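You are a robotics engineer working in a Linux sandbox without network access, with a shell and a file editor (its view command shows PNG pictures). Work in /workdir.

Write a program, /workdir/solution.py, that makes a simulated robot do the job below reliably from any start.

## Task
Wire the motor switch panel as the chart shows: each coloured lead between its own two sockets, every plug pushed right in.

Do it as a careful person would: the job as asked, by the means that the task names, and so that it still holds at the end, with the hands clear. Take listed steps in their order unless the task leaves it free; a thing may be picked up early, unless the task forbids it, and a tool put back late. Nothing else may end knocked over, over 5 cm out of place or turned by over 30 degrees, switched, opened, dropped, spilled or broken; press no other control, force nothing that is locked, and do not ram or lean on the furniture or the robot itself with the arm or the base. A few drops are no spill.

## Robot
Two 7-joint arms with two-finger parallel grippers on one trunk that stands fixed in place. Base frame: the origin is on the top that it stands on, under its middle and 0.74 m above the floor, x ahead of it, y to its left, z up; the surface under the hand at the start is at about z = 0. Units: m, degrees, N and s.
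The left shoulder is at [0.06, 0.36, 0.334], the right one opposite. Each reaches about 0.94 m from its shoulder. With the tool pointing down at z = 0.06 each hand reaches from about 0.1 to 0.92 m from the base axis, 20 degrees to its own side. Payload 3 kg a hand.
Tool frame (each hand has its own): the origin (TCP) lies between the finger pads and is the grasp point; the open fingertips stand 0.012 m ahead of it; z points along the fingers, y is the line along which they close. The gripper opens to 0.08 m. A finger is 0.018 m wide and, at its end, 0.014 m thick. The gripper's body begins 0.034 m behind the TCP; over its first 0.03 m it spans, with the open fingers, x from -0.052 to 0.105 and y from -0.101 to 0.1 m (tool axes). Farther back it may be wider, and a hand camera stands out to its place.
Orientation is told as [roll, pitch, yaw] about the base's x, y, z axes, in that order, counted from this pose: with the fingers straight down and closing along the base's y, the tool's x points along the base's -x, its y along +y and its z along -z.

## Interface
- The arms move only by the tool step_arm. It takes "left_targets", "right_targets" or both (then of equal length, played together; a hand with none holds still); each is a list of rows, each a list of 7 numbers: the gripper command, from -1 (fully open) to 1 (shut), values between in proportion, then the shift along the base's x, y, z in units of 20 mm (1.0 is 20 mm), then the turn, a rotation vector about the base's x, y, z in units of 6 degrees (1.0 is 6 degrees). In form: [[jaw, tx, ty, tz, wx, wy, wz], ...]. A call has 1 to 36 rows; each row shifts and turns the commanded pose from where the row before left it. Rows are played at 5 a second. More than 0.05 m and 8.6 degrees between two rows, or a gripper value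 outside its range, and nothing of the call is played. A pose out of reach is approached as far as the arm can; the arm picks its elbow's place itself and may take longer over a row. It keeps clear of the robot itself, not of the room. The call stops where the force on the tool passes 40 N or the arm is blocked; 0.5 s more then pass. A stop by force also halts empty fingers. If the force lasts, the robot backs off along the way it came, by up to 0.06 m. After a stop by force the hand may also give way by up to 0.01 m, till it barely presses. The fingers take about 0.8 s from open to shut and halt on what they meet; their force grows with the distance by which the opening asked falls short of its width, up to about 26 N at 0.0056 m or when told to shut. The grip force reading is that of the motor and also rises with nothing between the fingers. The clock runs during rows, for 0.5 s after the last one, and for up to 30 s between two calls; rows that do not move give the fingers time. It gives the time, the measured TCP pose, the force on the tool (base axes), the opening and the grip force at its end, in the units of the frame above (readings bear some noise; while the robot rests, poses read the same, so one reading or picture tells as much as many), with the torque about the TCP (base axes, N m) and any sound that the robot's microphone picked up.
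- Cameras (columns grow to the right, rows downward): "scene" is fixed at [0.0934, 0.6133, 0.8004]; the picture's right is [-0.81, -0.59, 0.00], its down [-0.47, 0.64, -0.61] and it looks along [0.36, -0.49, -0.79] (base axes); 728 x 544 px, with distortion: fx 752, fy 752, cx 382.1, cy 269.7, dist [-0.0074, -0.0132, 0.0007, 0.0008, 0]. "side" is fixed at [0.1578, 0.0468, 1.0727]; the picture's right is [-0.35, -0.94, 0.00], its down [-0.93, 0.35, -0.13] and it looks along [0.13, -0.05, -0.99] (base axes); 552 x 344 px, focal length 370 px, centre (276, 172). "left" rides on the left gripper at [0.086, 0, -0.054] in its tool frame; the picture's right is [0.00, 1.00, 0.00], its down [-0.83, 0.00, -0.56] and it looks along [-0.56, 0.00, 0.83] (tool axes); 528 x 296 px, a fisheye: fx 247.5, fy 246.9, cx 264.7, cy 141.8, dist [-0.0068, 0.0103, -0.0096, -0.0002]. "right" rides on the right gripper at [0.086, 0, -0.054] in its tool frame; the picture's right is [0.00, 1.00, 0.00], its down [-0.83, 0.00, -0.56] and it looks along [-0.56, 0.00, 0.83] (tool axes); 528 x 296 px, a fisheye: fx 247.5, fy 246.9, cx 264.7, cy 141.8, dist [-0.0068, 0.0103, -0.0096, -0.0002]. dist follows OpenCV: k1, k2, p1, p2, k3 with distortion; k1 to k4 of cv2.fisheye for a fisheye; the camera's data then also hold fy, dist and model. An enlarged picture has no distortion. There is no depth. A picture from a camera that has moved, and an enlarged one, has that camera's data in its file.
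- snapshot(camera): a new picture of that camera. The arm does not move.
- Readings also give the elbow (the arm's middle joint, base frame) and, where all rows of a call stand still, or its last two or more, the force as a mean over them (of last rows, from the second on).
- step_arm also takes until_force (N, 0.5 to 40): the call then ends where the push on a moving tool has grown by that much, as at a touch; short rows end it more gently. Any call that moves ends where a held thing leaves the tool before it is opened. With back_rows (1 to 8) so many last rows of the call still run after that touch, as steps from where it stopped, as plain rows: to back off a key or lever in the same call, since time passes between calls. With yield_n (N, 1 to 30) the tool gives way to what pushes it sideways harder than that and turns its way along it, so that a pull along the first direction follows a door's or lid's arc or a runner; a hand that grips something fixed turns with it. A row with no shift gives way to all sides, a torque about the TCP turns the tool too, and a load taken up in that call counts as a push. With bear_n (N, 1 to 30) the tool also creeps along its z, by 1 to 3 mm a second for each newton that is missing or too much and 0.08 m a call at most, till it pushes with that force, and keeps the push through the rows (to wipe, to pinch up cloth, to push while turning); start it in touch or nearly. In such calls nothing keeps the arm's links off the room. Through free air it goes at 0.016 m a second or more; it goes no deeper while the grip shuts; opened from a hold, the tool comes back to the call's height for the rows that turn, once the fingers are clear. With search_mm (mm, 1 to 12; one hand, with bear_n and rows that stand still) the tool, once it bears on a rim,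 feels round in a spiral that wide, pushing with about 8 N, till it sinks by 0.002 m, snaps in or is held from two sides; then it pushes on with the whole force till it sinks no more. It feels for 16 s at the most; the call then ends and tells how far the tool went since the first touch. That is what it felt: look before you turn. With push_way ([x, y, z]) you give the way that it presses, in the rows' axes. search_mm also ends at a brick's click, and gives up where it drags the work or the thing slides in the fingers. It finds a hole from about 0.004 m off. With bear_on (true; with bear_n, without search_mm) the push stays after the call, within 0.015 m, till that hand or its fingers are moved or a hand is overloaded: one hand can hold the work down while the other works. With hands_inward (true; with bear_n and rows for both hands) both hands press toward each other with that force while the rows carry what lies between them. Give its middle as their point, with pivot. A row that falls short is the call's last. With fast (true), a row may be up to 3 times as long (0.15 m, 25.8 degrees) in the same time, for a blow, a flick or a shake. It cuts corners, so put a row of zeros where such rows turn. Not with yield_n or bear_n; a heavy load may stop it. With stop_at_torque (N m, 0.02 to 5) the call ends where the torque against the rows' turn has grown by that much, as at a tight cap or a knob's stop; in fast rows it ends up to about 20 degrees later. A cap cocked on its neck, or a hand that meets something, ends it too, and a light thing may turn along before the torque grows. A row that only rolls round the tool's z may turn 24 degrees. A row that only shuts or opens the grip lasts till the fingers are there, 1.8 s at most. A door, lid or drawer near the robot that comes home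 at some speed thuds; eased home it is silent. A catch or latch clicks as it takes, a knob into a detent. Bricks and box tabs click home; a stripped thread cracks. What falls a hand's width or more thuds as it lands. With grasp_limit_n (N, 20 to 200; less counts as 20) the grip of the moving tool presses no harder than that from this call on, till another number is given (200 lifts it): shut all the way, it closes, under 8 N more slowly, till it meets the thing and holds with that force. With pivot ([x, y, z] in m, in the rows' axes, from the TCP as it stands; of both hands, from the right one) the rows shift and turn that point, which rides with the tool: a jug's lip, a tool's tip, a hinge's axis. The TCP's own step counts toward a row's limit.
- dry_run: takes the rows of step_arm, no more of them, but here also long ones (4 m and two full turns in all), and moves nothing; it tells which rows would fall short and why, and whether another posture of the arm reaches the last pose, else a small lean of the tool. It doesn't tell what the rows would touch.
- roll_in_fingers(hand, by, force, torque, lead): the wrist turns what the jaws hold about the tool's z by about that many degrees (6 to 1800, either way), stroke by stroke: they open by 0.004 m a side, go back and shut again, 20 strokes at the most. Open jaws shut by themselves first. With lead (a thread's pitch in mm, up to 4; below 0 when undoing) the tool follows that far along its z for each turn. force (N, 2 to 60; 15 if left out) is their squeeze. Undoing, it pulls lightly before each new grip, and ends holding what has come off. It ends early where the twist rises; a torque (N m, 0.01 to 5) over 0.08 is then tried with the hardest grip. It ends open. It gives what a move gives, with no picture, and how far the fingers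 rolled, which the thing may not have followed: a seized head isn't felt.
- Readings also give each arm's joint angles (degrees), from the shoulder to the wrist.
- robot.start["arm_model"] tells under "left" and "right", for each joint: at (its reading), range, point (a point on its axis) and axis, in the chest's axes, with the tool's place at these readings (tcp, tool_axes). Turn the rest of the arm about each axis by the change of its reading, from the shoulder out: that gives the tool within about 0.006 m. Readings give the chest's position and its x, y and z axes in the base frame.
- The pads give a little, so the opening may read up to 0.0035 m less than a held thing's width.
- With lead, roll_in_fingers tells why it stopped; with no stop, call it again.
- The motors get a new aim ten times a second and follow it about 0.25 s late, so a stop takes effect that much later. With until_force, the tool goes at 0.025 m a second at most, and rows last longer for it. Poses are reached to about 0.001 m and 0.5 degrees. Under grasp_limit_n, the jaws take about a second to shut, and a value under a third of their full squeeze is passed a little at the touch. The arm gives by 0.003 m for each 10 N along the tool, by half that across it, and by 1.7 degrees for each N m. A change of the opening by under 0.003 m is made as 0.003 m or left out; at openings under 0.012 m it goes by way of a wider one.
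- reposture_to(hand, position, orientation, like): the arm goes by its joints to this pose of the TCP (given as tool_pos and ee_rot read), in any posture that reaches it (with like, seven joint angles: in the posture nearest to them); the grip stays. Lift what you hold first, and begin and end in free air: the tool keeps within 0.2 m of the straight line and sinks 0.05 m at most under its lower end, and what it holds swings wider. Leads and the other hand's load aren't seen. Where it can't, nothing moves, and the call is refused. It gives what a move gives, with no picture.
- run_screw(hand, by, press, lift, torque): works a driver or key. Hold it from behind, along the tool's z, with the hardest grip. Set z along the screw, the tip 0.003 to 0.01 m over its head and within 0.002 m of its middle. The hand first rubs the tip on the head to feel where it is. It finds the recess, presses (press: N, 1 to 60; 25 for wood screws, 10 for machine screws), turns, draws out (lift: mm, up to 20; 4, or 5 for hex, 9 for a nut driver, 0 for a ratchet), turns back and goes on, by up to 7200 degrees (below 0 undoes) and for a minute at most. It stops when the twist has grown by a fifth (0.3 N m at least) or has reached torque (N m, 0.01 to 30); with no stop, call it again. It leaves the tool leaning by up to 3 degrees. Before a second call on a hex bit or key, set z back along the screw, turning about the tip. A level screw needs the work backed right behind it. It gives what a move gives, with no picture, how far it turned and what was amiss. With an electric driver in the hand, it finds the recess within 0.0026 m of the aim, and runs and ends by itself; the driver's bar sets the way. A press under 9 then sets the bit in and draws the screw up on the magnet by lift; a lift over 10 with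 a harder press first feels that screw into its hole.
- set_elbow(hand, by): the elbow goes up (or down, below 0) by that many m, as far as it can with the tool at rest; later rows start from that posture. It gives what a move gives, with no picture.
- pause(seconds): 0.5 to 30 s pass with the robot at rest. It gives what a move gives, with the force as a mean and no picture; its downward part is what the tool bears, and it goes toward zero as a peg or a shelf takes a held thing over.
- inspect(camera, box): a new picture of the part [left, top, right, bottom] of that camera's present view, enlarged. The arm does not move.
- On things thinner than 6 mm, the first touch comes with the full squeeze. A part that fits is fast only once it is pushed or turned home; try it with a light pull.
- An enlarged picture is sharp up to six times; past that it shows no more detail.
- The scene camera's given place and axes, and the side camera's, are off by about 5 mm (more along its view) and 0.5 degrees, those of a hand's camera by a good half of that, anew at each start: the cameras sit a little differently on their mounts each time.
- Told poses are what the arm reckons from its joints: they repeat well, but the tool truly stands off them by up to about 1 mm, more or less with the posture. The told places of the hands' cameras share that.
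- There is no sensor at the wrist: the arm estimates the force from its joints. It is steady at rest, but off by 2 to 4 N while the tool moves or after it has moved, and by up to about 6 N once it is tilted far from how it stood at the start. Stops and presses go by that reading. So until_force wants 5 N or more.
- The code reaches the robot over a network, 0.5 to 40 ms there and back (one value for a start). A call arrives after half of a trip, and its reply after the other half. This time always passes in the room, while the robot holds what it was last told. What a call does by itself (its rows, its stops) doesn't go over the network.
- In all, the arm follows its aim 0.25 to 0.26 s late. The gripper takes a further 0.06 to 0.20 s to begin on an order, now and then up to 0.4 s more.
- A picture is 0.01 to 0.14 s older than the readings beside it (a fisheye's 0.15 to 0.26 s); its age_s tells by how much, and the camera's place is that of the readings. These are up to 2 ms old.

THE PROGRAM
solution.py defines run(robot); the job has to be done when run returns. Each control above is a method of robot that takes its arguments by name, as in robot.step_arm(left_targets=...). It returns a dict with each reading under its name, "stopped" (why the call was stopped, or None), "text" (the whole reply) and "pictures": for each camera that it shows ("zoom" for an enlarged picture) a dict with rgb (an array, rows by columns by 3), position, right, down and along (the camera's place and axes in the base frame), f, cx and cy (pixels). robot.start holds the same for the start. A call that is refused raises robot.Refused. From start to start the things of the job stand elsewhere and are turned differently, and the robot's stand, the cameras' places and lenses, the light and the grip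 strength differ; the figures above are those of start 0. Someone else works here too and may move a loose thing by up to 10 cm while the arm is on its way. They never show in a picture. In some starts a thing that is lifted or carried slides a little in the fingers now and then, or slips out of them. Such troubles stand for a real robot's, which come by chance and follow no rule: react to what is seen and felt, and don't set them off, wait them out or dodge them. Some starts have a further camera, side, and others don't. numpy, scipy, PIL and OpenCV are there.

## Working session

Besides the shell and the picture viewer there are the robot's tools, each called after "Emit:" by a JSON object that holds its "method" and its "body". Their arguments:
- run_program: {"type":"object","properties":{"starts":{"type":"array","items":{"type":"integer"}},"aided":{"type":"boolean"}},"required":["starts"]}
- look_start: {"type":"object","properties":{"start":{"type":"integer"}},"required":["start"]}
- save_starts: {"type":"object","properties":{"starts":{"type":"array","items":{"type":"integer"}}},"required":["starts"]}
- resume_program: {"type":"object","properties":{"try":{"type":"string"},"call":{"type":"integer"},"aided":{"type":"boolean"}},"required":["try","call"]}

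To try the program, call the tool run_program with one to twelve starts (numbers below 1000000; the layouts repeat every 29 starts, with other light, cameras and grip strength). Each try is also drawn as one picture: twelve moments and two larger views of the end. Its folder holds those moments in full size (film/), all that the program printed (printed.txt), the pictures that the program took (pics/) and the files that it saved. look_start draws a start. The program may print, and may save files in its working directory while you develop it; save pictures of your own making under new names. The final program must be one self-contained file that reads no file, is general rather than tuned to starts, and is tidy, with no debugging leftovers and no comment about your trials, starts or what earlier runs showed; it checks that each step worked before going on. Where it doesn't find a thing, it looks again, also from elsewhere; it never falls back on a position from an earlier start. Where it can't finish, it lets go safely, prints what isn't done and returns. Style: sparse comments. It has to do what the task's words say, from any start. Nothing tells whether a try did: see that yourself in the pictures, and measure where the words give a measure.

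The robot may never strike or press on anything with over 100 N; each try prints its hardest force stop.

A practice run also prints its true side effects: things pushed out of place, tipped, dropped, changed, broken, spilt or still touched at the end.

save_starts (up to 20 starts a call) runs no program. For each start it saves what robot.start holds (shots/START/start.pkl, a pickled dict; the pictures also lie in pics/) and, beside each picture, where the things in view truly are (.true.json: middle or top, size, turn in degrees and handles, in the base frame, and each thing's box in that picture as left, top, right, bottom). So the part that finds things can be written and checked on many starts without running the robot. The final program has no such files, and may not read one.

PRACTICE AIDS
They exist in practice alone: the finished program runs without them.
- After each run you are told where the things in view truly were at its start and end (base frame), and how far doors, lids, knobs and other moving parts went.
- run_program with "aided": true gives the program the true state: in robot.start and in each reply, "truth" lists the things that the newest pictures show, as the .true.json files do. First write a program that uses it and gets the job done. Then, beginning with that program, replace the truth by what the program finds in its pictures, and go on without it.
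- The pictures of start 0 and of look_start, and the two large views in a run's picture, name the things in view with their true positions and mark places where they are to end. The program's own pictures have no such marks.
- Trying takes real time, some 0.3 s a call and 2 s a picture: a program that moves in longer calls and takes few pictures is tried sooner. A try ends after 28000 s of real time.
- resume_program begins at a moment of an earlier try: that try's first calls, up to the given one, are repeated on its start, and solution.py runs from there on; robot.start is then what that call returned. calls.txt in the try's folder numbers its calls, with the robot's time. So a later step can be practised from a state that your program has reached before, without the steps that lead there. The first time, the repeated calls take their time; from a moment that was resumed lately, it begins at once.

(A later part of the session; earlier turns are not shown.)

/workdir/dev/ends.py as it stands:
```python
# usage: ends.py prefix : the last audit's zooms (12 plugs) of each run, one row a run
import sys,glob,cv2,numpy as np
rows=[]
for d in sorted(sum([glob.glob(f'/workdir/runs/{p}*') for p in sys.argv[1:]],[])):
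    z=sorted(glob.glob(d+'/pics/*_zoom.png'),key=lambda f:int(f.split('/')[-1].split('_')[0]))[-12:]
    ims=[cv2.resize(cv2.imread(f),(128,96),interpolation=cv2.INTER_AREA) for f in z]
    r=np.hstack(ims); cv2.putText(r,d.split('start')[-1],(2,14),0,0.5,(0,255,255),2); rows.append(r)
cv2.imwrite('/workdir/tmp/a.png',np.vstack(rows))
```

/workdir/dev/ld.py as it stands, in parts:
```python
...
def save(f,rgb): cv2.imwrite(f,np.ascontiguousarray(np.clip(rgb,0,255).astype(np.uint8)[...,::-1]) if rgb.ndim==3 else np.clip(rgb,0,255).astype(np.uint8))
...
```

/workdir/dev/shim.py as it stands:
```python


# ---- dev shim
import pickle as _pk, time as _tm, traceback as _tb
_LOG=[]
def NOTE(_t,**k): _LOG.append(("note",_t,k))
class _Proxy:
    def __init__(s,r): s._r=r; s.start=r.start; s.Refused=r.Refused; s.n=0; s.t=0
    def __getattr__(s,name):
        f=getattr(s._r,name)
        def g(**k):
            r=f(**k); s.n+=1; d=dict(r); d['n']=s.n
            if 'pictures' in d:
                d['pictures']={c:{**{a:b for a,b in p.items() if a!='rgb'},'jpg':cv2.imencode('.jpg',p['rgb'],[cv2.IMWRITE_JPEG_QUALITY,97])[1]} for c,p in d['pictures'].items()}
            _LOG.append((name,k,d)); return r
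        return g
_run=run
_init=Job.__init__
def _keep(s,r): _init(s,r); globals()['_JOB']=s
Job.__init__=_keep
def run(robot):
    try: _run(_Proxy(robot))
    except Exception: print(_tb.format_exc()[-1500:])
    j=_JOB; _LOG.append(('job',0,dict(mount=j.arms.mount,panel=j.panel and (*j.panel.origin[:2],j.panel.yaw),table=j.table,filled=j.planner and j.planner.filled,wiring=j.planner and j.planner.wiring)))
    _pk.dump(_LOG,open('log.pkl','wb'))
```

```bash
cd /workdir && python3 dev/ends.py 045; cat runs/045_start199/printed.txt; ls runs/045_start199/pics | grep png | tr '\n' ' '; ls runs/045_start199/film; head -3 runs/045_start199/calls.txt
```

```text
Trying again: the white lead is not between the pads
All six leads are wired and every plug is right in.
000_left.png 000_right.png 000_scene.png 000_side.png 002_left.png 003_right.png 006_left.png 007_right.png 009_right.png 012_left.png 013_right.png 017_left.png 033_left.png 034_right.png 038_right.png 055_left.png 056_right.png 060_left.png 067_zoom.png 069_zoom.png 080_left.png 081_right.png 085_left.png 092_zoom.png 094_zoom.png 105_left.png 106_right.png 110_right.png 120_zoom.png 122_zoom.png 132_left.png 133_right.png 137_left.png 144_zoom.png 146_zoom.png 156_left.png 157_right.png 160_right.png 170_left.png 171_right.png 175_left.png 190_left.png 191_right.png 195_right.png 204_zoom.png 206_zoom.png 216_left.png 217_right.png 220_left.png 226_zoom.png 228_zoom.png 238_left.png 239_right.png 242_right.png 251_zoom.png 254_zoom.png 263_left.png 264_right.png 267_left.png 274_zoom.png 276_zoom.png 286_left.png 287_right.png 290_left.png 299_zoom.png 301_zoom.png 310_left.png 311_right.png 315_right.png 321_zoom.png 323_zoom.png 331_left.png 332_right.png 337_right.png 346_zoom.png 348_zoom.png 357_left.png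 358_right.png 362_right.png 369_zoom.png 371_zoom.png 380_left.png 381_right.png 382_zoom.png 383_zoom.png 384_zoom.png 385_zoom.png 386_zoom.png 387_zoom.png 388_zoom.png 389_zoom.png 390_zoom.png 391_zoom.png 392_zoom.png 393_zoom.png 00_0s.png
01_25s.png
02_54s.png
03_83s.png
04_105s.png
05_132s.png
06_177s.png
07_223s.png
08_280s.png
09_347s.png
10_431s.png
11_528s.png
1 2.4 s step_arm
2 2.4 s snapshot
3 3.0 s snapshot
```

View /workdir/tmp/a.png

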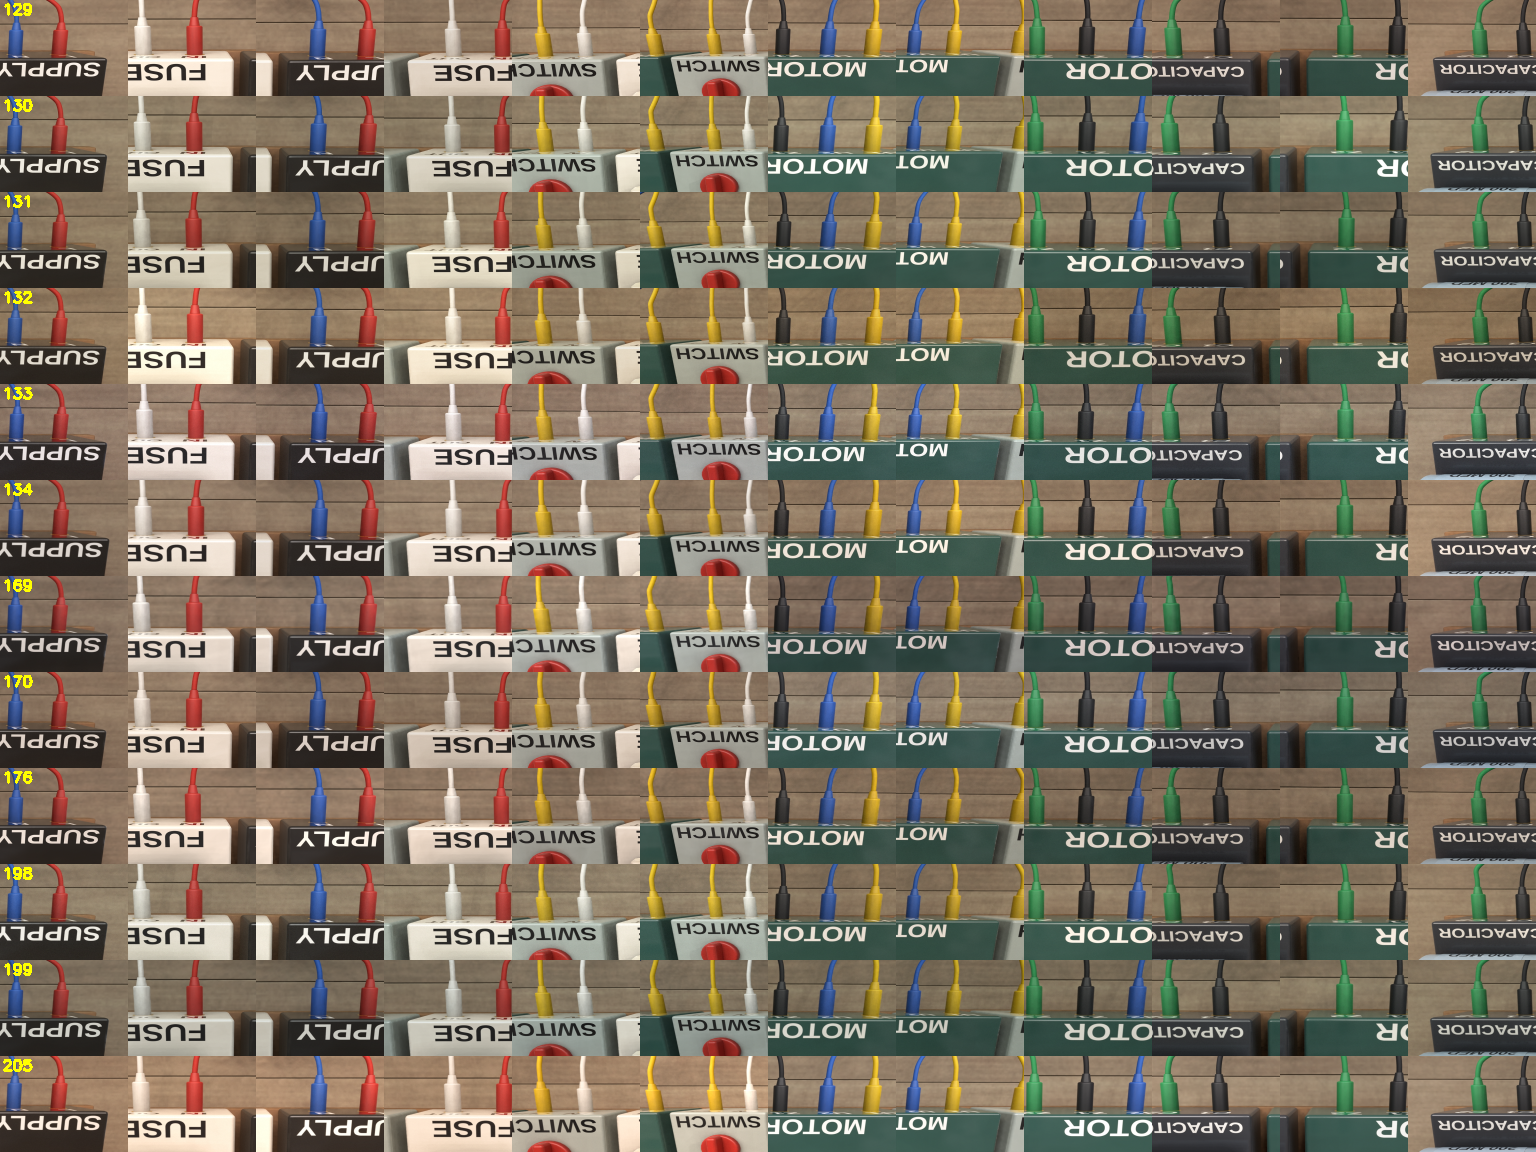

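```bash
cd /workdir && sed -n 155,196p runs/045_start199/calls.txt | tr '\n' ';'; python3 - <<'EOF'
from PIL import Image, ImageDraw
names=['156_left','157_right','160_right','170_left','171_right','175_left','190_left','191_right','195_right']
W,H=528,296
im=Image.new('RGB',(W*3,H*3))
for i,n in enumerate(names):
    p=Image.open(f'runs/045_start199/pics/{n}.png').convert('RGB'); ImageDraw.Draw(p).text((5,5),n,fill='yellow'); im.paste(p,(i%3*W,i//3*H))
im.save('tmp/a.png')
EOF
```

```text
155 251.2 s step_arm;156 252.3 s step_arm;157 253.2 s step_arm;158 256.1 s step_arm;159 256.1 s snapshot;160 256.2 s snapshot;161 260.9 s dry_run;162 265.2 s step_arm;163 265.2 s snapshot;164 266.1 s dry_run;165 267.1 s step_arm;166 269.8 s step_arm;167 270.7 s step_arm;168 274.0 s step_arm;169 279.5 s step_arm;170 284.0 s step_arm;171 284.0 s inspect;172 285.1 s step_arm;173 285.1 s inspect;174 286.7 s step_arm;175 287.4 s step_arm;176 288.9 s step_arm;177 290.5 s step_arm;178 291.6 s step_arm;179 292.9 s step_arm;180 293.8 s step_arm;181 297.1 s step_arm;182 297.1 s snapshot;183 297.1 s snapshot;184 299.7 s dry_run;185 302.0 s step_arm;186 302.0 s snapshot;187 302.6 s dry_run;188 303.9 s step_arm;189 306.4 s step_arm;190 307.5 s step_arm;191 310.2 s step_arm;192 310.2 s inspect;193 311.4 s step_arm;194 311.4 s inspect;195 312.9 s step_arm;196 313.6 s step_arm;
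```

View /workdir/tmp/a.png

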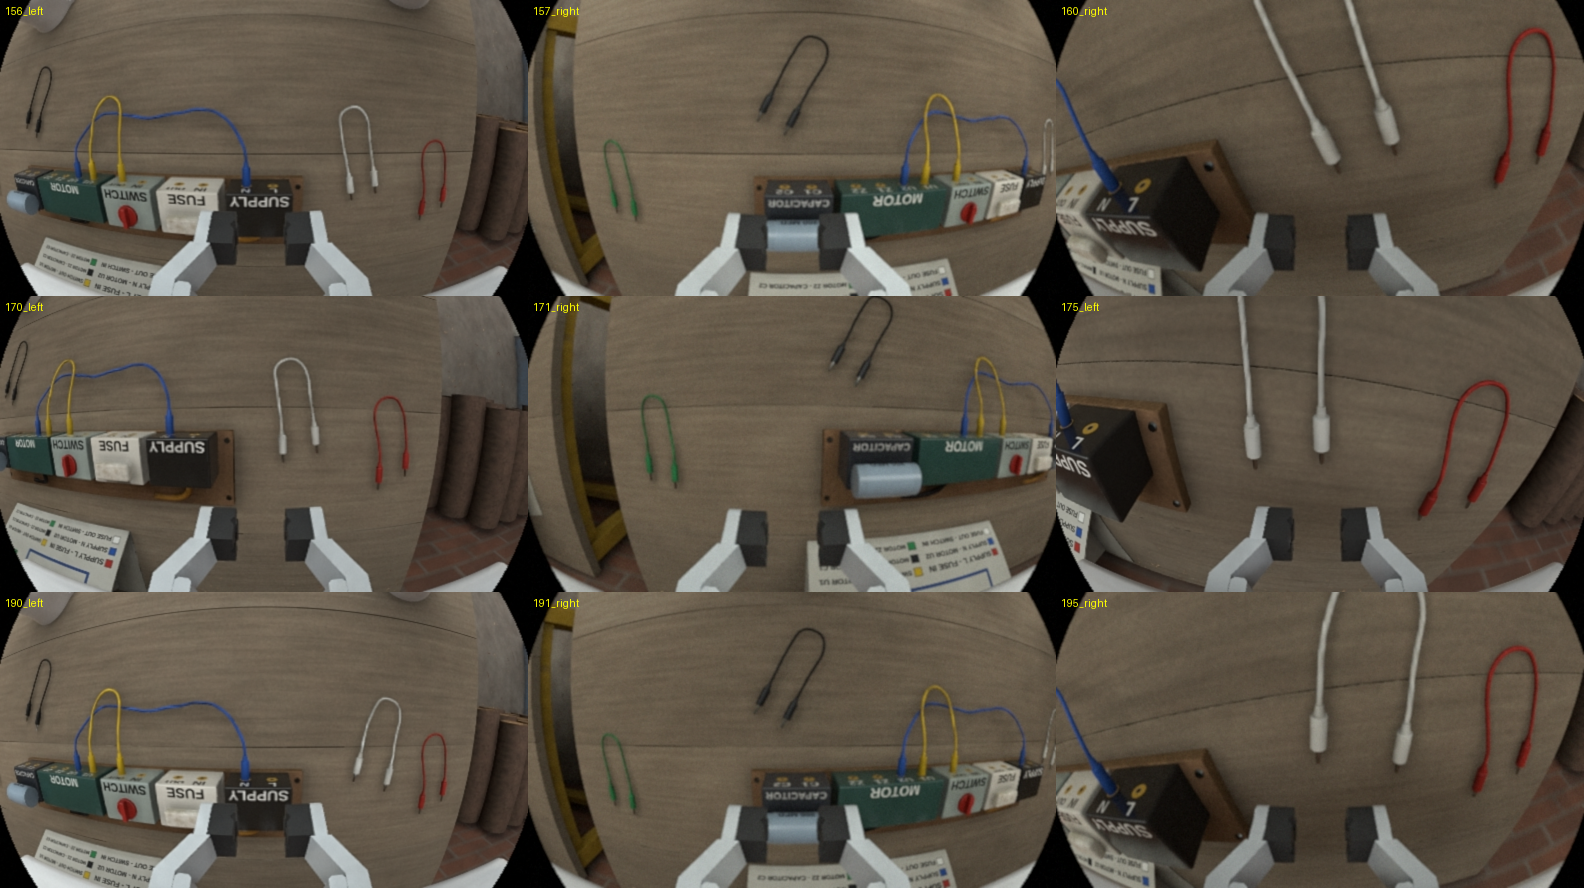

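```bash
cd /workdir && sed -n 136,160p runs/045_start199/calls.txt | tr '\n' ';'; echo; python3 - <<'EOF'
import json
for n in ['156_left','160_right','170_left','175_left','195_right']:
    try: d=json.load(open(f'runs/045_start199/pics/{n}.json')); print(n,{k:d[k] for k in d if k in('position','right','along','time_s')})
    except Exception as e: print(n,e)
EOF
grep -c snapshot runs/045_start199/calls.txt; grep snapshot runs/045_start199/calls.txt | sed -n 20,36p | tr '\n' ';'; cat dev/build.sh
```

```text
136 214.1 s step_arm;137 215.2 s step_arm;138 216.7 s step_arm;139 217.6 s step_arm;140 222.6 s step_arm;141 222.6 s snapshot;142 222.6 s snapshot;143 225.1 s reposture_to;144 229.0 s dry_run;145 231.3 s step_arm;146 231.3 s snapshot;147 232.2 s dry_run;148 233.1 s step_arm;149 235.8 s step_arm;150 236.7 s step_arm;151 240.0 s step_arm;152 244.3 s step_arm;153 248.4 s step_arm;154 250.5 s step_arm;155 251.2 s step_arm;156 252.3 s step_arm;157 253.2 s step_arm;158 256.1 s step_arm;159 256.1 s snapshot;160 256.2 s snapshot;
156_left {'position': [0.3044, 0.1061, 0.3855], 'right': [0.0016, 1.0, 0.0023], 'along': [0.1779, 0.0019, -0.984]}
160_right {'position': [0.3415, 0.267, 0.1577], 'right': [0.1712, 0.9852, 0.0008], 'along': [0.5549, -0.0957, -0.8264]}
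170_left {'position': [0.3754, 0.2168, 0.3853], 'right': [-0.0066, 1.0, 0.0012], 'along': [0.1729, 0.0023, -0.9849]}
175_left {'position': [0.3394, 0.2823, 0.1598], 'right': [-0.1457, 0.9893, -0.0053], 'along': [0.5551, 0.0773, -0.8282]}
195_right {'position': [0.3232, 0.2802, 0.159], 'right': [0.1425, 0.9898, 0.0075], 'along': [0.5568, -0.0739, -0.8273]}
55
89 142.8 s snapshot;108 174.1 s snapshot;109 174.1 s snapshot;112 179.9 s snapshot;129 200.6 s snapshot;130 200.6 s snapshot;133 209.2 s snapshot;141 222.6 s snapshot;142 222.6 s snapshot;146 231.3 s snapshot;159 256.1 s snapshot;160 256.2 s snapshot;163 265.2 s snapshot;182 297.1 s snapshot;183 297.1 s snapshot;186 302.0 s snapshot;203 322.3 s snapshot;#!/bin/bash
cd /workdir; cat src/*.py dev/shim.py $@ > solution.py; python3 -c "import ast;ast.parse(open('solution.py').read())" && wc -l solution.py
```

Emit:
{"method": "run_program", "body": {"starts": [135,136,137,138,139,144,145,146,171,172]}}

```text
start 135: the program ran to its end; ended at 514 s after 341 calls; force stops 1, the hardest at 40 N; side effects: none; picture: runs/046_start135/film.png
truly, at the start (base frame, m): yellow link lead middle [0.242, 0.23, 0.003]; yellow plug middle [0.327, 0.243, 0.006], turned -97.0 degrees; yellow plug middle [0.321, 0.198, 0.006], turned -97.0 degrees; green link lead middle [0.23, 0.105, 0.003]; green plug middle [0.304, 0.149, 0.006], turned -74.0 degrees; green plug middle [0.316, 0.105, 0.006], turned -74.0 degrees; blue link lead middle [0.234, -0.009, 0.003]; blue plug middle [0.376, 0.035, 0.006], turned -119.0 degrees; blue plug middle [0.271, -0.152, 0.006], turned -119.0 degrees; red link lead middle [0.308, -0.166, 0.003]; red plug middle [0.38, -0.115, 0.006], turned -85.0 degrees;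 red plug middle [0.384, -0.161, 0.006], turned -85.0 degrees; black link lead middle [0.269, -0.367, 0.003]; black plug middle [0.343, -0.323, 0.006], turned -75.0 degrees; black plug middle [0.355, -0.367, 0.006], turned -75.0 degrees; white link lead middle [0.387, 0.422, 0.003]
truly, at the end (base frame, m): yellow link lead middle [0.34, -0.054, 0.035]; yellow plug middle [0.42, -0.022, 0.05], turned -90.0 degrees; yellow plug middle [0.42, -0.086, 0.05], turned -90.0 degrees; green link lead middle [0.352, -0.25, 0.036]; green plug middle [0.42, -0.302, 0.05], turned -90.0 degrees; green plug middle [0.42, -0.2, 0.05], turned -90.0 degrees; blue link lead middle [0.341, 0.03, 0.029]; blue plug middle [0.42, 0.182, 0.05], turned -90.0 degrees; blue plug middle [0.42, -0.124, 0.05], turned -90.0 degrees; red link lead middle [0.356, 0.158, 0.032]; red plug middle [0.42, 0.118, 0.05], turned -90.0 degrees; red plug middle [0.42, 0.22, 0.05], turned -90.0 degrees; black link lead middle [0.342, -0.213, 0.035]; black plug middle [0.42, -0.162, 0.05], turned -90.0 degrees; black plug middle [0.42, -0.264, 0.05], turned -90.0 degrees; white link lead middle [0.34, 0.048, 0.034]
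All six leads are wired and every plug is right in.

start 136: the program ran to its end; ended at 512 s after 340 calls; force stops 0; side effects: none; picture: runs/046_start136/film.png
truly, at the start (base frame, m): yellow link lead middle [0.202, 0.213, 0.003]; yellow plug middle [0.286, 0.233, 0.006], turned -92.0 degrees; yellow plug middle [0.284, 0.187, 0.006], turned -92.0 degrees; green link lead middle [0.278, 0.021, 0.003]; green plug middle [0.363, 0.014, 0.006], turned -110.0 degrees; green plug middle [0.348, -0.029, 0.006], turned -110.0 degrees; blue link lead middle [0.223, -0.045, 0.003]; blue plug middle [0.328, 0.061, 0.006], turned -91.0 degrees; blue plug middle [0.324, -0.154, 0.006], turned -91.0 degrees; red link lead middle [0.227, -0.254, 0.003]; red plug middle [0.302, -0.213, 0.006], turned -77.0 degrees; red plug middle [0.313, -0.257, 0.006], turned -76.0 degrees; black link lead middle [0.255, -0.337, 0.003]; black plug middle [0.34, -0.328, 0.006], turned -99.0 degrees; black plug middle [0.332, -0.373, 0.006], turned -99.0 degrees; white link lead middle [0.374, 0.381, 0.003]
truly, at the end (base frame, m): yellow link lead middle [0.34, -0.054, 0.034]; yellow plug middle [0.42, -0.022, 0.05], turned -90.0 degrees; yellow plug middle [0.42, -0.086, 0.05], turned -90.0 degrees; green link lead middle [0.352, -0.249, 0.036]; green plug middle [0.42, -0.302, 0.05], turned -90.0 degrees; green plug middle [0.42, -0.2, 0.05], turned -90.0 degrees; blue link lead middle [0.342, 0.029, 0.028]; blue plug middle [0.42, 0.182, 0.05], turned -90.0 degrees; blue plug middle [0.42, -0.124, 0.05], turned -90.0 degrees; red link lead middle [0.353, 0.167, 0.038]; red plug middle [0.42, 0.118, 0.05], turned -91.0 degrees; red plug middle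 [0.42, 0.22, 0.05], turned -90.0 degrees; black link lead middle [0.342, -0.212, 0.036]; black plug middle [0.42, -0.162, 0.05], turned -90.0 degrees; black plug middle [0.42, -0.264, 0.05], turned -90.0 degrees; white link lead middle [0.341, 0.047, 0.032]
All six leads are wired and every plug is right in.

start 137: the program ran to its end; ended at 483 s after 326 calls; force stops 0; side effects: none; picture: runs/046_start137/film.png
truly, at the start (base frame, m): yellow link lead middle [0.272, 0.184, 0.003]; yellow plug middle [0.344, 0.231, 0.006], turned -72.0 degrees; yellow plug middle [0.358, 0.187, 0.006], turned -72.0 degrees; green link lead middle [0.246, 0.101, 0.003]; green plug middle [0.325, 0.134, 0.006], turned -83.0 degrees; green plug middle [0.331, 0.088, 0.006], turned -83.0 degrees; blue link lead middle [0.268, -0.047, 0.003]; blue plug middle [0.381, 0.049, 0.006], turned -96.0 degrees; blue plug middle [0.358, -0.164, 0.006], turned -96.0 degrees; red link lead middle [0.283, -0.231, 0.003]; red plug middle [0.367, -0.216, 0.006], turned -96.0 degrees; red plug middle [0.363, -0.262, 0.006], turned -96.0 degrees; black link lead middle [0.286, -0.315, 0.003]; black plug middle [0.368, -0.341, 0.006], turned -123.0 degrees; black plug middle [0.343, -0.38, 0.006], turned -123.0 degrees; white link lead middle [0.329, 0.311, 0.003]
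truly, at the end (base frame, m): yellow link lead middle [0.34, -0.055, 0.034]; yellow plug middle [0.42, -0.022, 0.05], turned -90.0 degrees; yellow plug middle [0.42, -0.086, 0.05], turned -90.0 degrees; green link lead middle [0.352, -0.25, 0.036]; green plug middle [0.42, -0.302, 0.05], turned -90.0 degrees; green plug middle [0.42, -0.2, 0.05], turned -89.0 degrees; blue link lead middle [0.341, 0.029, 0.028]; blue plug middle [0.42, 0.182, 0.05], turned -90.0 degrees; blue plug middle [0.42, -0.124, 0.05], turned -90.0 degrees; red link lead middle [0.353, 0.167, 0.038]; red plug middle [0.42, 0.118, 0.05], turned -90.0 degrees; red plug middle [0.42, 0.22, 0.05], turned -90.0 degrees; black link lead middle [0.342, -0.212, 0.035]; black plug middle [0.42, -0.162, 0.05], turned -90.0 degrees; black plug middle [0.42, -0.264, 0.05], turned -90.0 degrees; white link lead middle [0.34, 0.048, 0.035]
All six leads are wired and every plug is right in.

start 138: the program ran to its end; ended at 476 s after 324 calls; force stops 0; side effects: none; picture: runs/046_start138/film.png
truly, at the start (base frame, m): yellow link lead middle [0.25, 0.217, 0.003]; yellow plug middle [0.333, 0.237, 0.006], turned -92.0 degrees; yellow plug middle [0.332, 0.191, 0.006], turned -92.0 degrees; green link lead middle [0.266, 0.119, 0.003]; green plug middle [0.347, 0.147, 0.006], turned -86.0 degrees; green plug middle [0.35, 0.102, 0.006], turned -86.0 degrees; blue link lead middle [0.243, -0.021, 0.003]; blue plug middle [0.365, 0.064, 0.006], turned -101.0 degrees; blue plug middle [0.322, -0.147, 0.006], turned -101.0 degrees; red link lead middle [0.306, -0.224, 0.003]; red plug middle [0.388, -0.202, 0.006], turned -91.0 degrees; red plug middle [0.388, -0.248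, 0.006], turned -91.0 degrees; black link lead middle [0.228, -0.316, 0.003]; black plug middle [0.305, -0.278, 0.006], turned -79.0 degrees; black plug middle [0.313, -0.324, 0.006], turned -79.0 degrees; white link lead middle [0.251, 0.3, 0.003]
truly, at the end (base frame, m): yellow link lead middle [0.34, -0.054, 0.034]; yellow plug middle [0.42, -0.022, 0.05], turned -90.0 degrees; yellow plug middle [0.42, -0.086, 0.05], turned -90.0 degrees; green link lead middle [0.353, -0.248, 0.036]; green plug middle [0.42, -0.302, 0.05], turned -90.0 degrees; green plug middle [0.42, -0.2, 0.05], turned -90.0 degrees; blue link lead middle [0.342, 0.029, 0.027]; blue plug middle [0.42, 0.182, 0.05], turned -90.0 degrees; blue plug middle [0.42, -0.124, 0.05], turned -91.0 degrees; red link lead middle [0.353, 0.167, 0.037]; red plug middle [0.42, 0.118, 0.05], turned -91.0 degrees; red plug middle [0.42, 0.22, 0.05], turned -90.0 degrees; black link lead middle [0.342, -0.211, 0.037]; black plug middle [0.42, -0.162, 0.05], turned -90.0 degrees; black plug middle [0.42, -0.264, 0.05], turned -90.0 degrees; white link lead middle [0.34, 0.048, 0.035]
All six leads are wired and every plug is right in.

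start 139: the program ran to its end; ended at 470 s after 323 calls; force stops 0; side effects: none; picture: runs/046_start139/film.png
truly, at the start (base frame, m): yellow link lead middle [0.242, 0.206, 0.003]; yellow plug middle [0.324, 0.233, 0.006], turned -87.0 degrees; yellow plug middle [0.326, 0.187, 0.006], turned -87.0 degrees; green link lead middle [0.253, 0.098, 0.003]; green plug middle [0.328, 0.138, 0.006], turned -77.0 degrees; green plug middle [0.338, 0.093, 0.006], turned -77.0 degrees; blue link lead middle [0.238, -0.037, 0.003]; blue plug middle [0.364, 0.042, 0.006], turned -104.0 degrees; blue plug middle [0.311, -0.166, 0.006], turned -104.0 degrees; red link lead middle [0.277, -0.247, 0.003]; red plug middle [0.353, -0.207, 0.006], turned -78.0 degrees; red plug middle [0.362, -0.252, 0.006], turned -78.0 degrees; black link lead middle [0.263, -0.348, 0.003]; black plug middle [0.348, -0.34, 0.006], turned -100.0 degrees; black plug middle [0.34, -0.385, 0.006], turned -100.0 degrees; white link lead middle [0.279, 0.362, 0.003]
truly, at the end (base frame, m): yellow link lead middle [0.34, -0.054, 0.034]; yellow plug middle [0.42, -0.022, 0.05], turned -90.0 degrees; yellow plug middle [0.42, -0.086, 0.05], turned -90.0 degrees; green link lead middle [0.352, -0.25, 0.036]; green plug middle [0.42, -0.302, 0.05], turned -91.0 degrees; green plug middle [0.42, -0.2, 0.05], turned -89.0 degrees; blue link lead middle [0.342, 0.03, 0.028]; blue plug middle [0.42, 0.182, 0.05], turned -90.0 degrees; blue plug middle [0.42, -0.124, 0.05], turned -90.0 degrees; red link lead middle [0.353, 0.167, 0.038]; red plug middle [0.42, 0.118, 0.05], turned -90.0 degrees; red plug middle [0.42, 0.22, 0.05], turned -90.0 degrees; black link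 lead middle [0.342, -0.212, 0.036]; black plug middle [0.42, -0.162, 0.05], turned -90.0 degrees; black plug middle [0.42, -0.264, 0.05], turned -90.0 degrees; white link lead middle [0.34, 0.048, 0.034]
All six leads are wired and every plug is right in.

start 144: the program ran to its end; ended at 484 s after 321 calls; force stops 0; side effects: none; picture: runs/046_start144/film.png
truly, at the start (base frame, m): yellow link lead middle [0.279, 0.287, 0.003]; yellow plug middle [0.367, 0.294, 0.006], turned -106.0 degrees; yellow plug middle [0.354, 0.25, 0.006], turned -106.0 degrees; green link lead middle [0.276, 0.182, 0.003]; green plug middle [0.359, 0.201, 0.006], turned -93.0 degrees; green plug middle [0.357, 0.155, 0.006], turned -93.0 degrees; blue link lead middle [0.252, 0.016, 0.003]; blue plug middle [0.351, 0.126, 0.006], turned -88.0 degrees; blue plug middle [0.357, -0.089, 0.006], turned -88.0 degrees; red link lead middle [0.224, -0.176, 0.003]; red plug middle [0.302, -0.141, 0.006], turned -82.0 degrees; red plug middle [0.308, -0.187, 0.006], turned -82.0 degrees; black link lead middle [0.295, -0.285, 0.003]; black plug middle [0.379, -0.269, 0.006], turned -94.0 degrees; black plug middle [0.376, -0.315, 0.006], turned -94.0 degrees; white link lead middle [0.211, 0.347, 0.003]
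truly, at the end (base frame, m): yellow link lead middle [0.341, -0.011, 0.035]; yellow plug middle [0.42, 0.028, 0.05], turned -91.0 degrees; yellow plug middle [0.42, -0.036, 0.05], turned -90.0 degrees; green link lead middle [0.352, -0.199, 0.036]; green plug middle [0.42, -0.252, 0.05], turned -90.0 degrees; green plug middle [0.42, -0.15, 0.05], turned -90.0 degrees; blue link lead middle [0.342, 0.08, 0.027]; blue plug middle [0.42, 0.232, 0.05], turned -90.0 degrees; blue plug middle [0.42, -0.074, 0.05], turned -90.0 degrees; red link lead middle [0.353, 0.217, 0.037]; red plug middle [0.42, 0.168, 0.05], turned -90.0 degrees; red plug middle [0.42, 0.27, 0.05], turned -90.0 degrees; black link lead middle [0.342, -0.162, 0.035]; black plug middle [0.42, -0.112, 0.05], turned -90.0 degrees; black plug middle [0.42, -0.214, 0.05], turned -90.0 degrees; white link lead middle [0.34, 0.098, 0.035]
All six leads are wired and every plug is right in.

start 145: the program ran to its end; ended at 477 s after 319 calls; force stops 0; side effects: none; picture: runs/046_start145/film.png
truly, at the start (base frame, m): yellow link lead middle [0.266, 0.234, 0.003]; yellow plug middle [0.35, 0.254, 0.006], turned -92.0 degrees; yellow plug middle [0.348, 0.208, 0.006], turned -92.0 degrees; green link lead middle [0.247, 0.145, 0.003]; green plug middle [0.332, 0.151, 0.006], turned -102.0 degrees; green plug middle [0.323, 0.106, 0.006], turned -101.0 degrees; blue link lead middle [0.26, -0.022, 0.003]; blue plug middle [0.379, 0.068, 0.006], turned -99.0 degrees; blue plug middle [0.345, -0.145, 0.006], turned -99.0 degrees; red link lead middle [0.246, -0.251, 0.003]; red plug middle [0.32, -0.207, 0.006], turned -75.0 degrees; red plug middle [0.332, -0.252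, 0.006], turned -75.0 degrees; black link lead middle [0.299, -0.327, 0.003]; black plug middle [0.385, -0.324, 0.006], turned -103.0 degrees; black plug middle [0.374, -0.369, 0.006], turned -103.0 degrees; white link lead middle [0.303, 0.38, 0.003]
truly, at the end (base frame, m): yellow link lead middle [0.34, -0.054, 0.035]; yellow plug middle [0.42, -0.022, 0.05], turned -90.0 degrees; yellow plug middle [0.42, -0.086, 0.05], turned -90.0 degrees; green link lead middle [0.353, -0.249, 0.037]; green plug middle [0.42, -0.302, 0.05], turned -90.0 degrees; green plug middle [0.42, -0.2, 0.05], turned -89.0 degrees; blue link lead middle [0.342, 0.03, 0.028]; blue plug middle [0.42, 0.182, 0.05], turned -90.0 degrees; blue plug middle [0.42, -0.124, 0.05], turned -90.0 degrees; red link lead middle [0.353, 0.167, 0.038]; red plug middle [0.42, 0.118, 0.05], turned -90.0 degrees; red plug middle [0.42, 0.22, 0.05], turned -90.0 degrees; black link lead middle [0.343, -0.212, 0.034]; black plug middle [0.42, -0.162, 0.05], turned -90.0 degrees; black plug middle [0.42, -0.264, 0.05], turned -90.0 degrees; white link lead middle [0.34, 0.048, 0.036]
All six leads are wired and every plug is right in.

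start 146: the program ran to its end; ended at 480 s after 323 calls; force stops 0; side effects: none; picture: runs/046_start146/film.png
truly, at the start (base frame, m): yellow link lead middle [0.217, 0.243, 0.003]; yellow plug middle [0.302, 0.249, 0.006], turned -101.0 degrees; yellow plug middle [0.293, 0.204, 0.006], turned -101.0 degrees; green link lead middle [0.161, 0.089, 0.003]; green plug middle [0.229, 0.141, 0.006], turned -68.0 degrees; green plug middle [0.247, 0.099, 0.006], turned -68.0 degrees; blue link lead middle [0.181, -0.048, 0.003]; blue plug middle [0.295, 0.047, 0.006], turned -96.0 degrees; blue plug middle [0.271, -0.166, 0.006], turned -96.0 degrees; red link lead middle [0.223, -0.245, 0.003]; red plug middle [0.303, -0.213, 0.006], turned -84.0 degrees; red plug middle [0.308, -0.258, 0.006], turned -83.0 degrees; black link lead middle [0.225, -0.326, 0.003]; black plug middle [0.31, -0.314, 0.006], turned -98.0 degrees; black plug middle [0.304, -0.36, 0.006], turned -98.0 degrees; white link lead middle [0.245, 0.338, 0.003]
truly, at the end (base frame, m): yellow link lead middle [0.291, -0.055, 0.033]; yellow plug middle [0.37, -0.022, 0.05], turned -90.0 degrees; yellow plug middle [0.37, -0.086, 0.05], turned -90.0 degrees; green link lead middle [0.302, -0.249, 0.033]; green plug middle [0.37, -0.302, 0.05], turned -90.0 degrees; green plug middle [0.37, -0.2, 0.05], turned -90.0 degrees; blue link lead middle [0.292, 0.03, 0.027]; blue plug middle [0.37, 0.182, 0.05], turned -90.0 degrees; blue plug middle [0.37, -0.124, 0.05], turned -90.0 degrees; red link lead middle [0.303, 0.167, 0.037]; red plug middle [0.37, 0.118, 0.05], turned -91.0 degrees; red plug middle [0.37, 0.22, 0.05], turned -90.0 degrees; black link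 lead middle [0.292, -0.212, 0.035]; black plug middle [0.37, -0.162, 0.05], turned -90.0 degrees; black plug middle [0.37, -0.264, 0.05], turned -90.0 degrees; white link lead middle [0.29, 0.048, 0.035]
All six leads are wired and every plug is right in.

start 171: the program ran to its end; ended at 717 s after 473 calls; force stops 3, the hardest at 42 N; side effects: none; picture: runs/046_start171/film.png
truly, at the start (base frame, m): yellow link lead middle [0.24, 0.339, 0.003]; yellow plug middle [0.31, 0.388, 0.006], turned -70.0 degrees; yellow plug middle [0.326, 0.345, 0.006], turned -72.0 degrees; green link lead middle [0.217, 0.286, 0.005]; green plug middle [0.295, 0.262, 0.006], turned -120.0 degrees; green plug middle [0.29, 0.246, 0.006], turned -105.0 degrees; blue link lead middle [0.261, 0.133, 0.003]; blue plug middle [0.375, 0.249, 0.006], turned -93.0 degrees; blue plug middle [0.365, 0.034, 0.006], turned -93.0 degrees; red link lead middle [0.223, -0.033, 0.003]; red plug middle [0.296, 0.012, 0.006], turned -74.0 degrees; red plug middle [0.309, -0.032, 0.006], turned -74.0 degrees; black link lead middle [0.313, -0.247, 0.003]; black plug middle [0.383, -0.197, 0.006], turned -70.0 degrees; black plug middle [0.399, -0.241, 0.006], turned -70.0 degrees; white link lead middle [0.346, 0.532, 0.003]
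truly, at the end (base frame, m): yellow link lead middle [0.34, 0.095, 0.034]; yellow plug middle [0.42, 0.128, 0.05], turned -90.0 degrees; yellow plug middle [0.42, 0.064, 0.05], turned -90.0 degrees; green link lead middle [0.352, -0.1, 0.036]; green plug middle [0.42, -0.152, 0.05], turned -90.0 degrees; green plug middle [0.42, -0.05, 0.05], turned -89.0 degrees; blue link lead middle [0.336, 0.172, 0.027]; blue plug middle [0.42, 0.332, 0.05], turned -90.0 degrees; blue plug middle [0.42, 0.026, 0.05], turned -90.0 degrees; red link lead middle [0.352, 0.317, 0.038]; red plug middle [0.42, 0.268, 0.05], turned -90.0 degrees; red plug middle [0.42, 0.37, 0.05], turned -90.0 degrees; black link lead middle [0.342, -0.062, 0.035]; black plug middle [0.42, -0.012, 0.05], turned -90.0 degrees; black plug middle [0.42, -0.114, 0.05], turned -90.0 degrees; white link lead middle [0.34, 0.198, 0.035]
Trying again: the red plug cannot be lined up with its socket
Trying again: the red plug did not go home
Trying again: the red plug did not go home
Trying again: the red lead is not between the pads
All six leads are wired and every plug is right in.

start 172: the program ran to its end; ended at 601 s after 401 calls; force stops 0; side effects: none; picture: runs/046_start172/film.png
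truly, at the start (base frame, m): yellow link lead middle [0.221, 0.317, 0.003]; yellow plug middle [0.304, 0.337, 0.006], turned -92.0 degrees; yellow plug middle [0.303, 0.291, 0.006], turned -92.0 degrees; green link lead middle [0.225, 0.214, 0.003]; green plug middle [0.304, 0.249, 0.006], turned -78.0 degrees; green plug middle [0.305, 0.22, 0.006], turned -71.0 degrees; blue link lead middle [0.201, 0.055, 0.003]; blue plug middle [0.315, 0.142, 0.006], turned -101.0 degrees; blue plug middle [0.29, -0.06, 0.006], turned -96.0 degrees; red link lead middle [0.233, -0.155, 0.003]; red plug middle [0.302, -0.105, 0.006], turned -70.0 degrees; red plug middle [0.318, -0.148, 0.006], turned -70.0 degrees; black link lead middle [0.248, -0.233, 0.003]; black plug middle [0.331, -0.214, 0.006], turned -93.0 degrees; black plug middle [0.329, -0.26, 0.006], turned -93.0 degrees; white link lead middle [0.332, 0.486, 0.003]
truly, at the end (base frame, m): yellow link lead middle [0.29, 0.046, 0.033]; yellow plug middle [0.37, 0.078, 0.05], turned -91.0 degrees; yellow plug middle [0.37, 0.014, 0.05], turned -90.0 degrees; green link lead middle [0.302, -0.149, 0.036]; green plug middle [0.37, -0.202, 0.05], turned -91.0 degrees; green plug middle [0.37, -0.1, 0.05], turned -90.0 degrees; blue link lead middle [0.292, 0.129, 0.028]; blue plug middle [0.37, 0.282, 0.05], turned -90.0 degrees; blue plug middle [0.37, -0.024, 0.05], turned -90.0 degrees; red link lead middle [0.304, 0.268, 0.031]; red plug middle [0.37, 0.218, 0.05], turned -91.0 degrees; red plug middle [0.37, 0.32, 0.05], turned -90.0 degrees; black link lead middle [0.292, -0.112, 0.035]; black plug middle [0.37, -0.062, 0.05], turned -90.0 degrees; black plug middle [0.37, -0.164, 0.05], turned -90.0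 degrees; white link lead middle [0.29, 0.148, 0.034]
Trying again: a motion was stopped: out of reach
Trying again: the fingers met something beside the red lead
Trying again: the fingers met something beside the red lead
All six leads are wired and every plug is right in.
```

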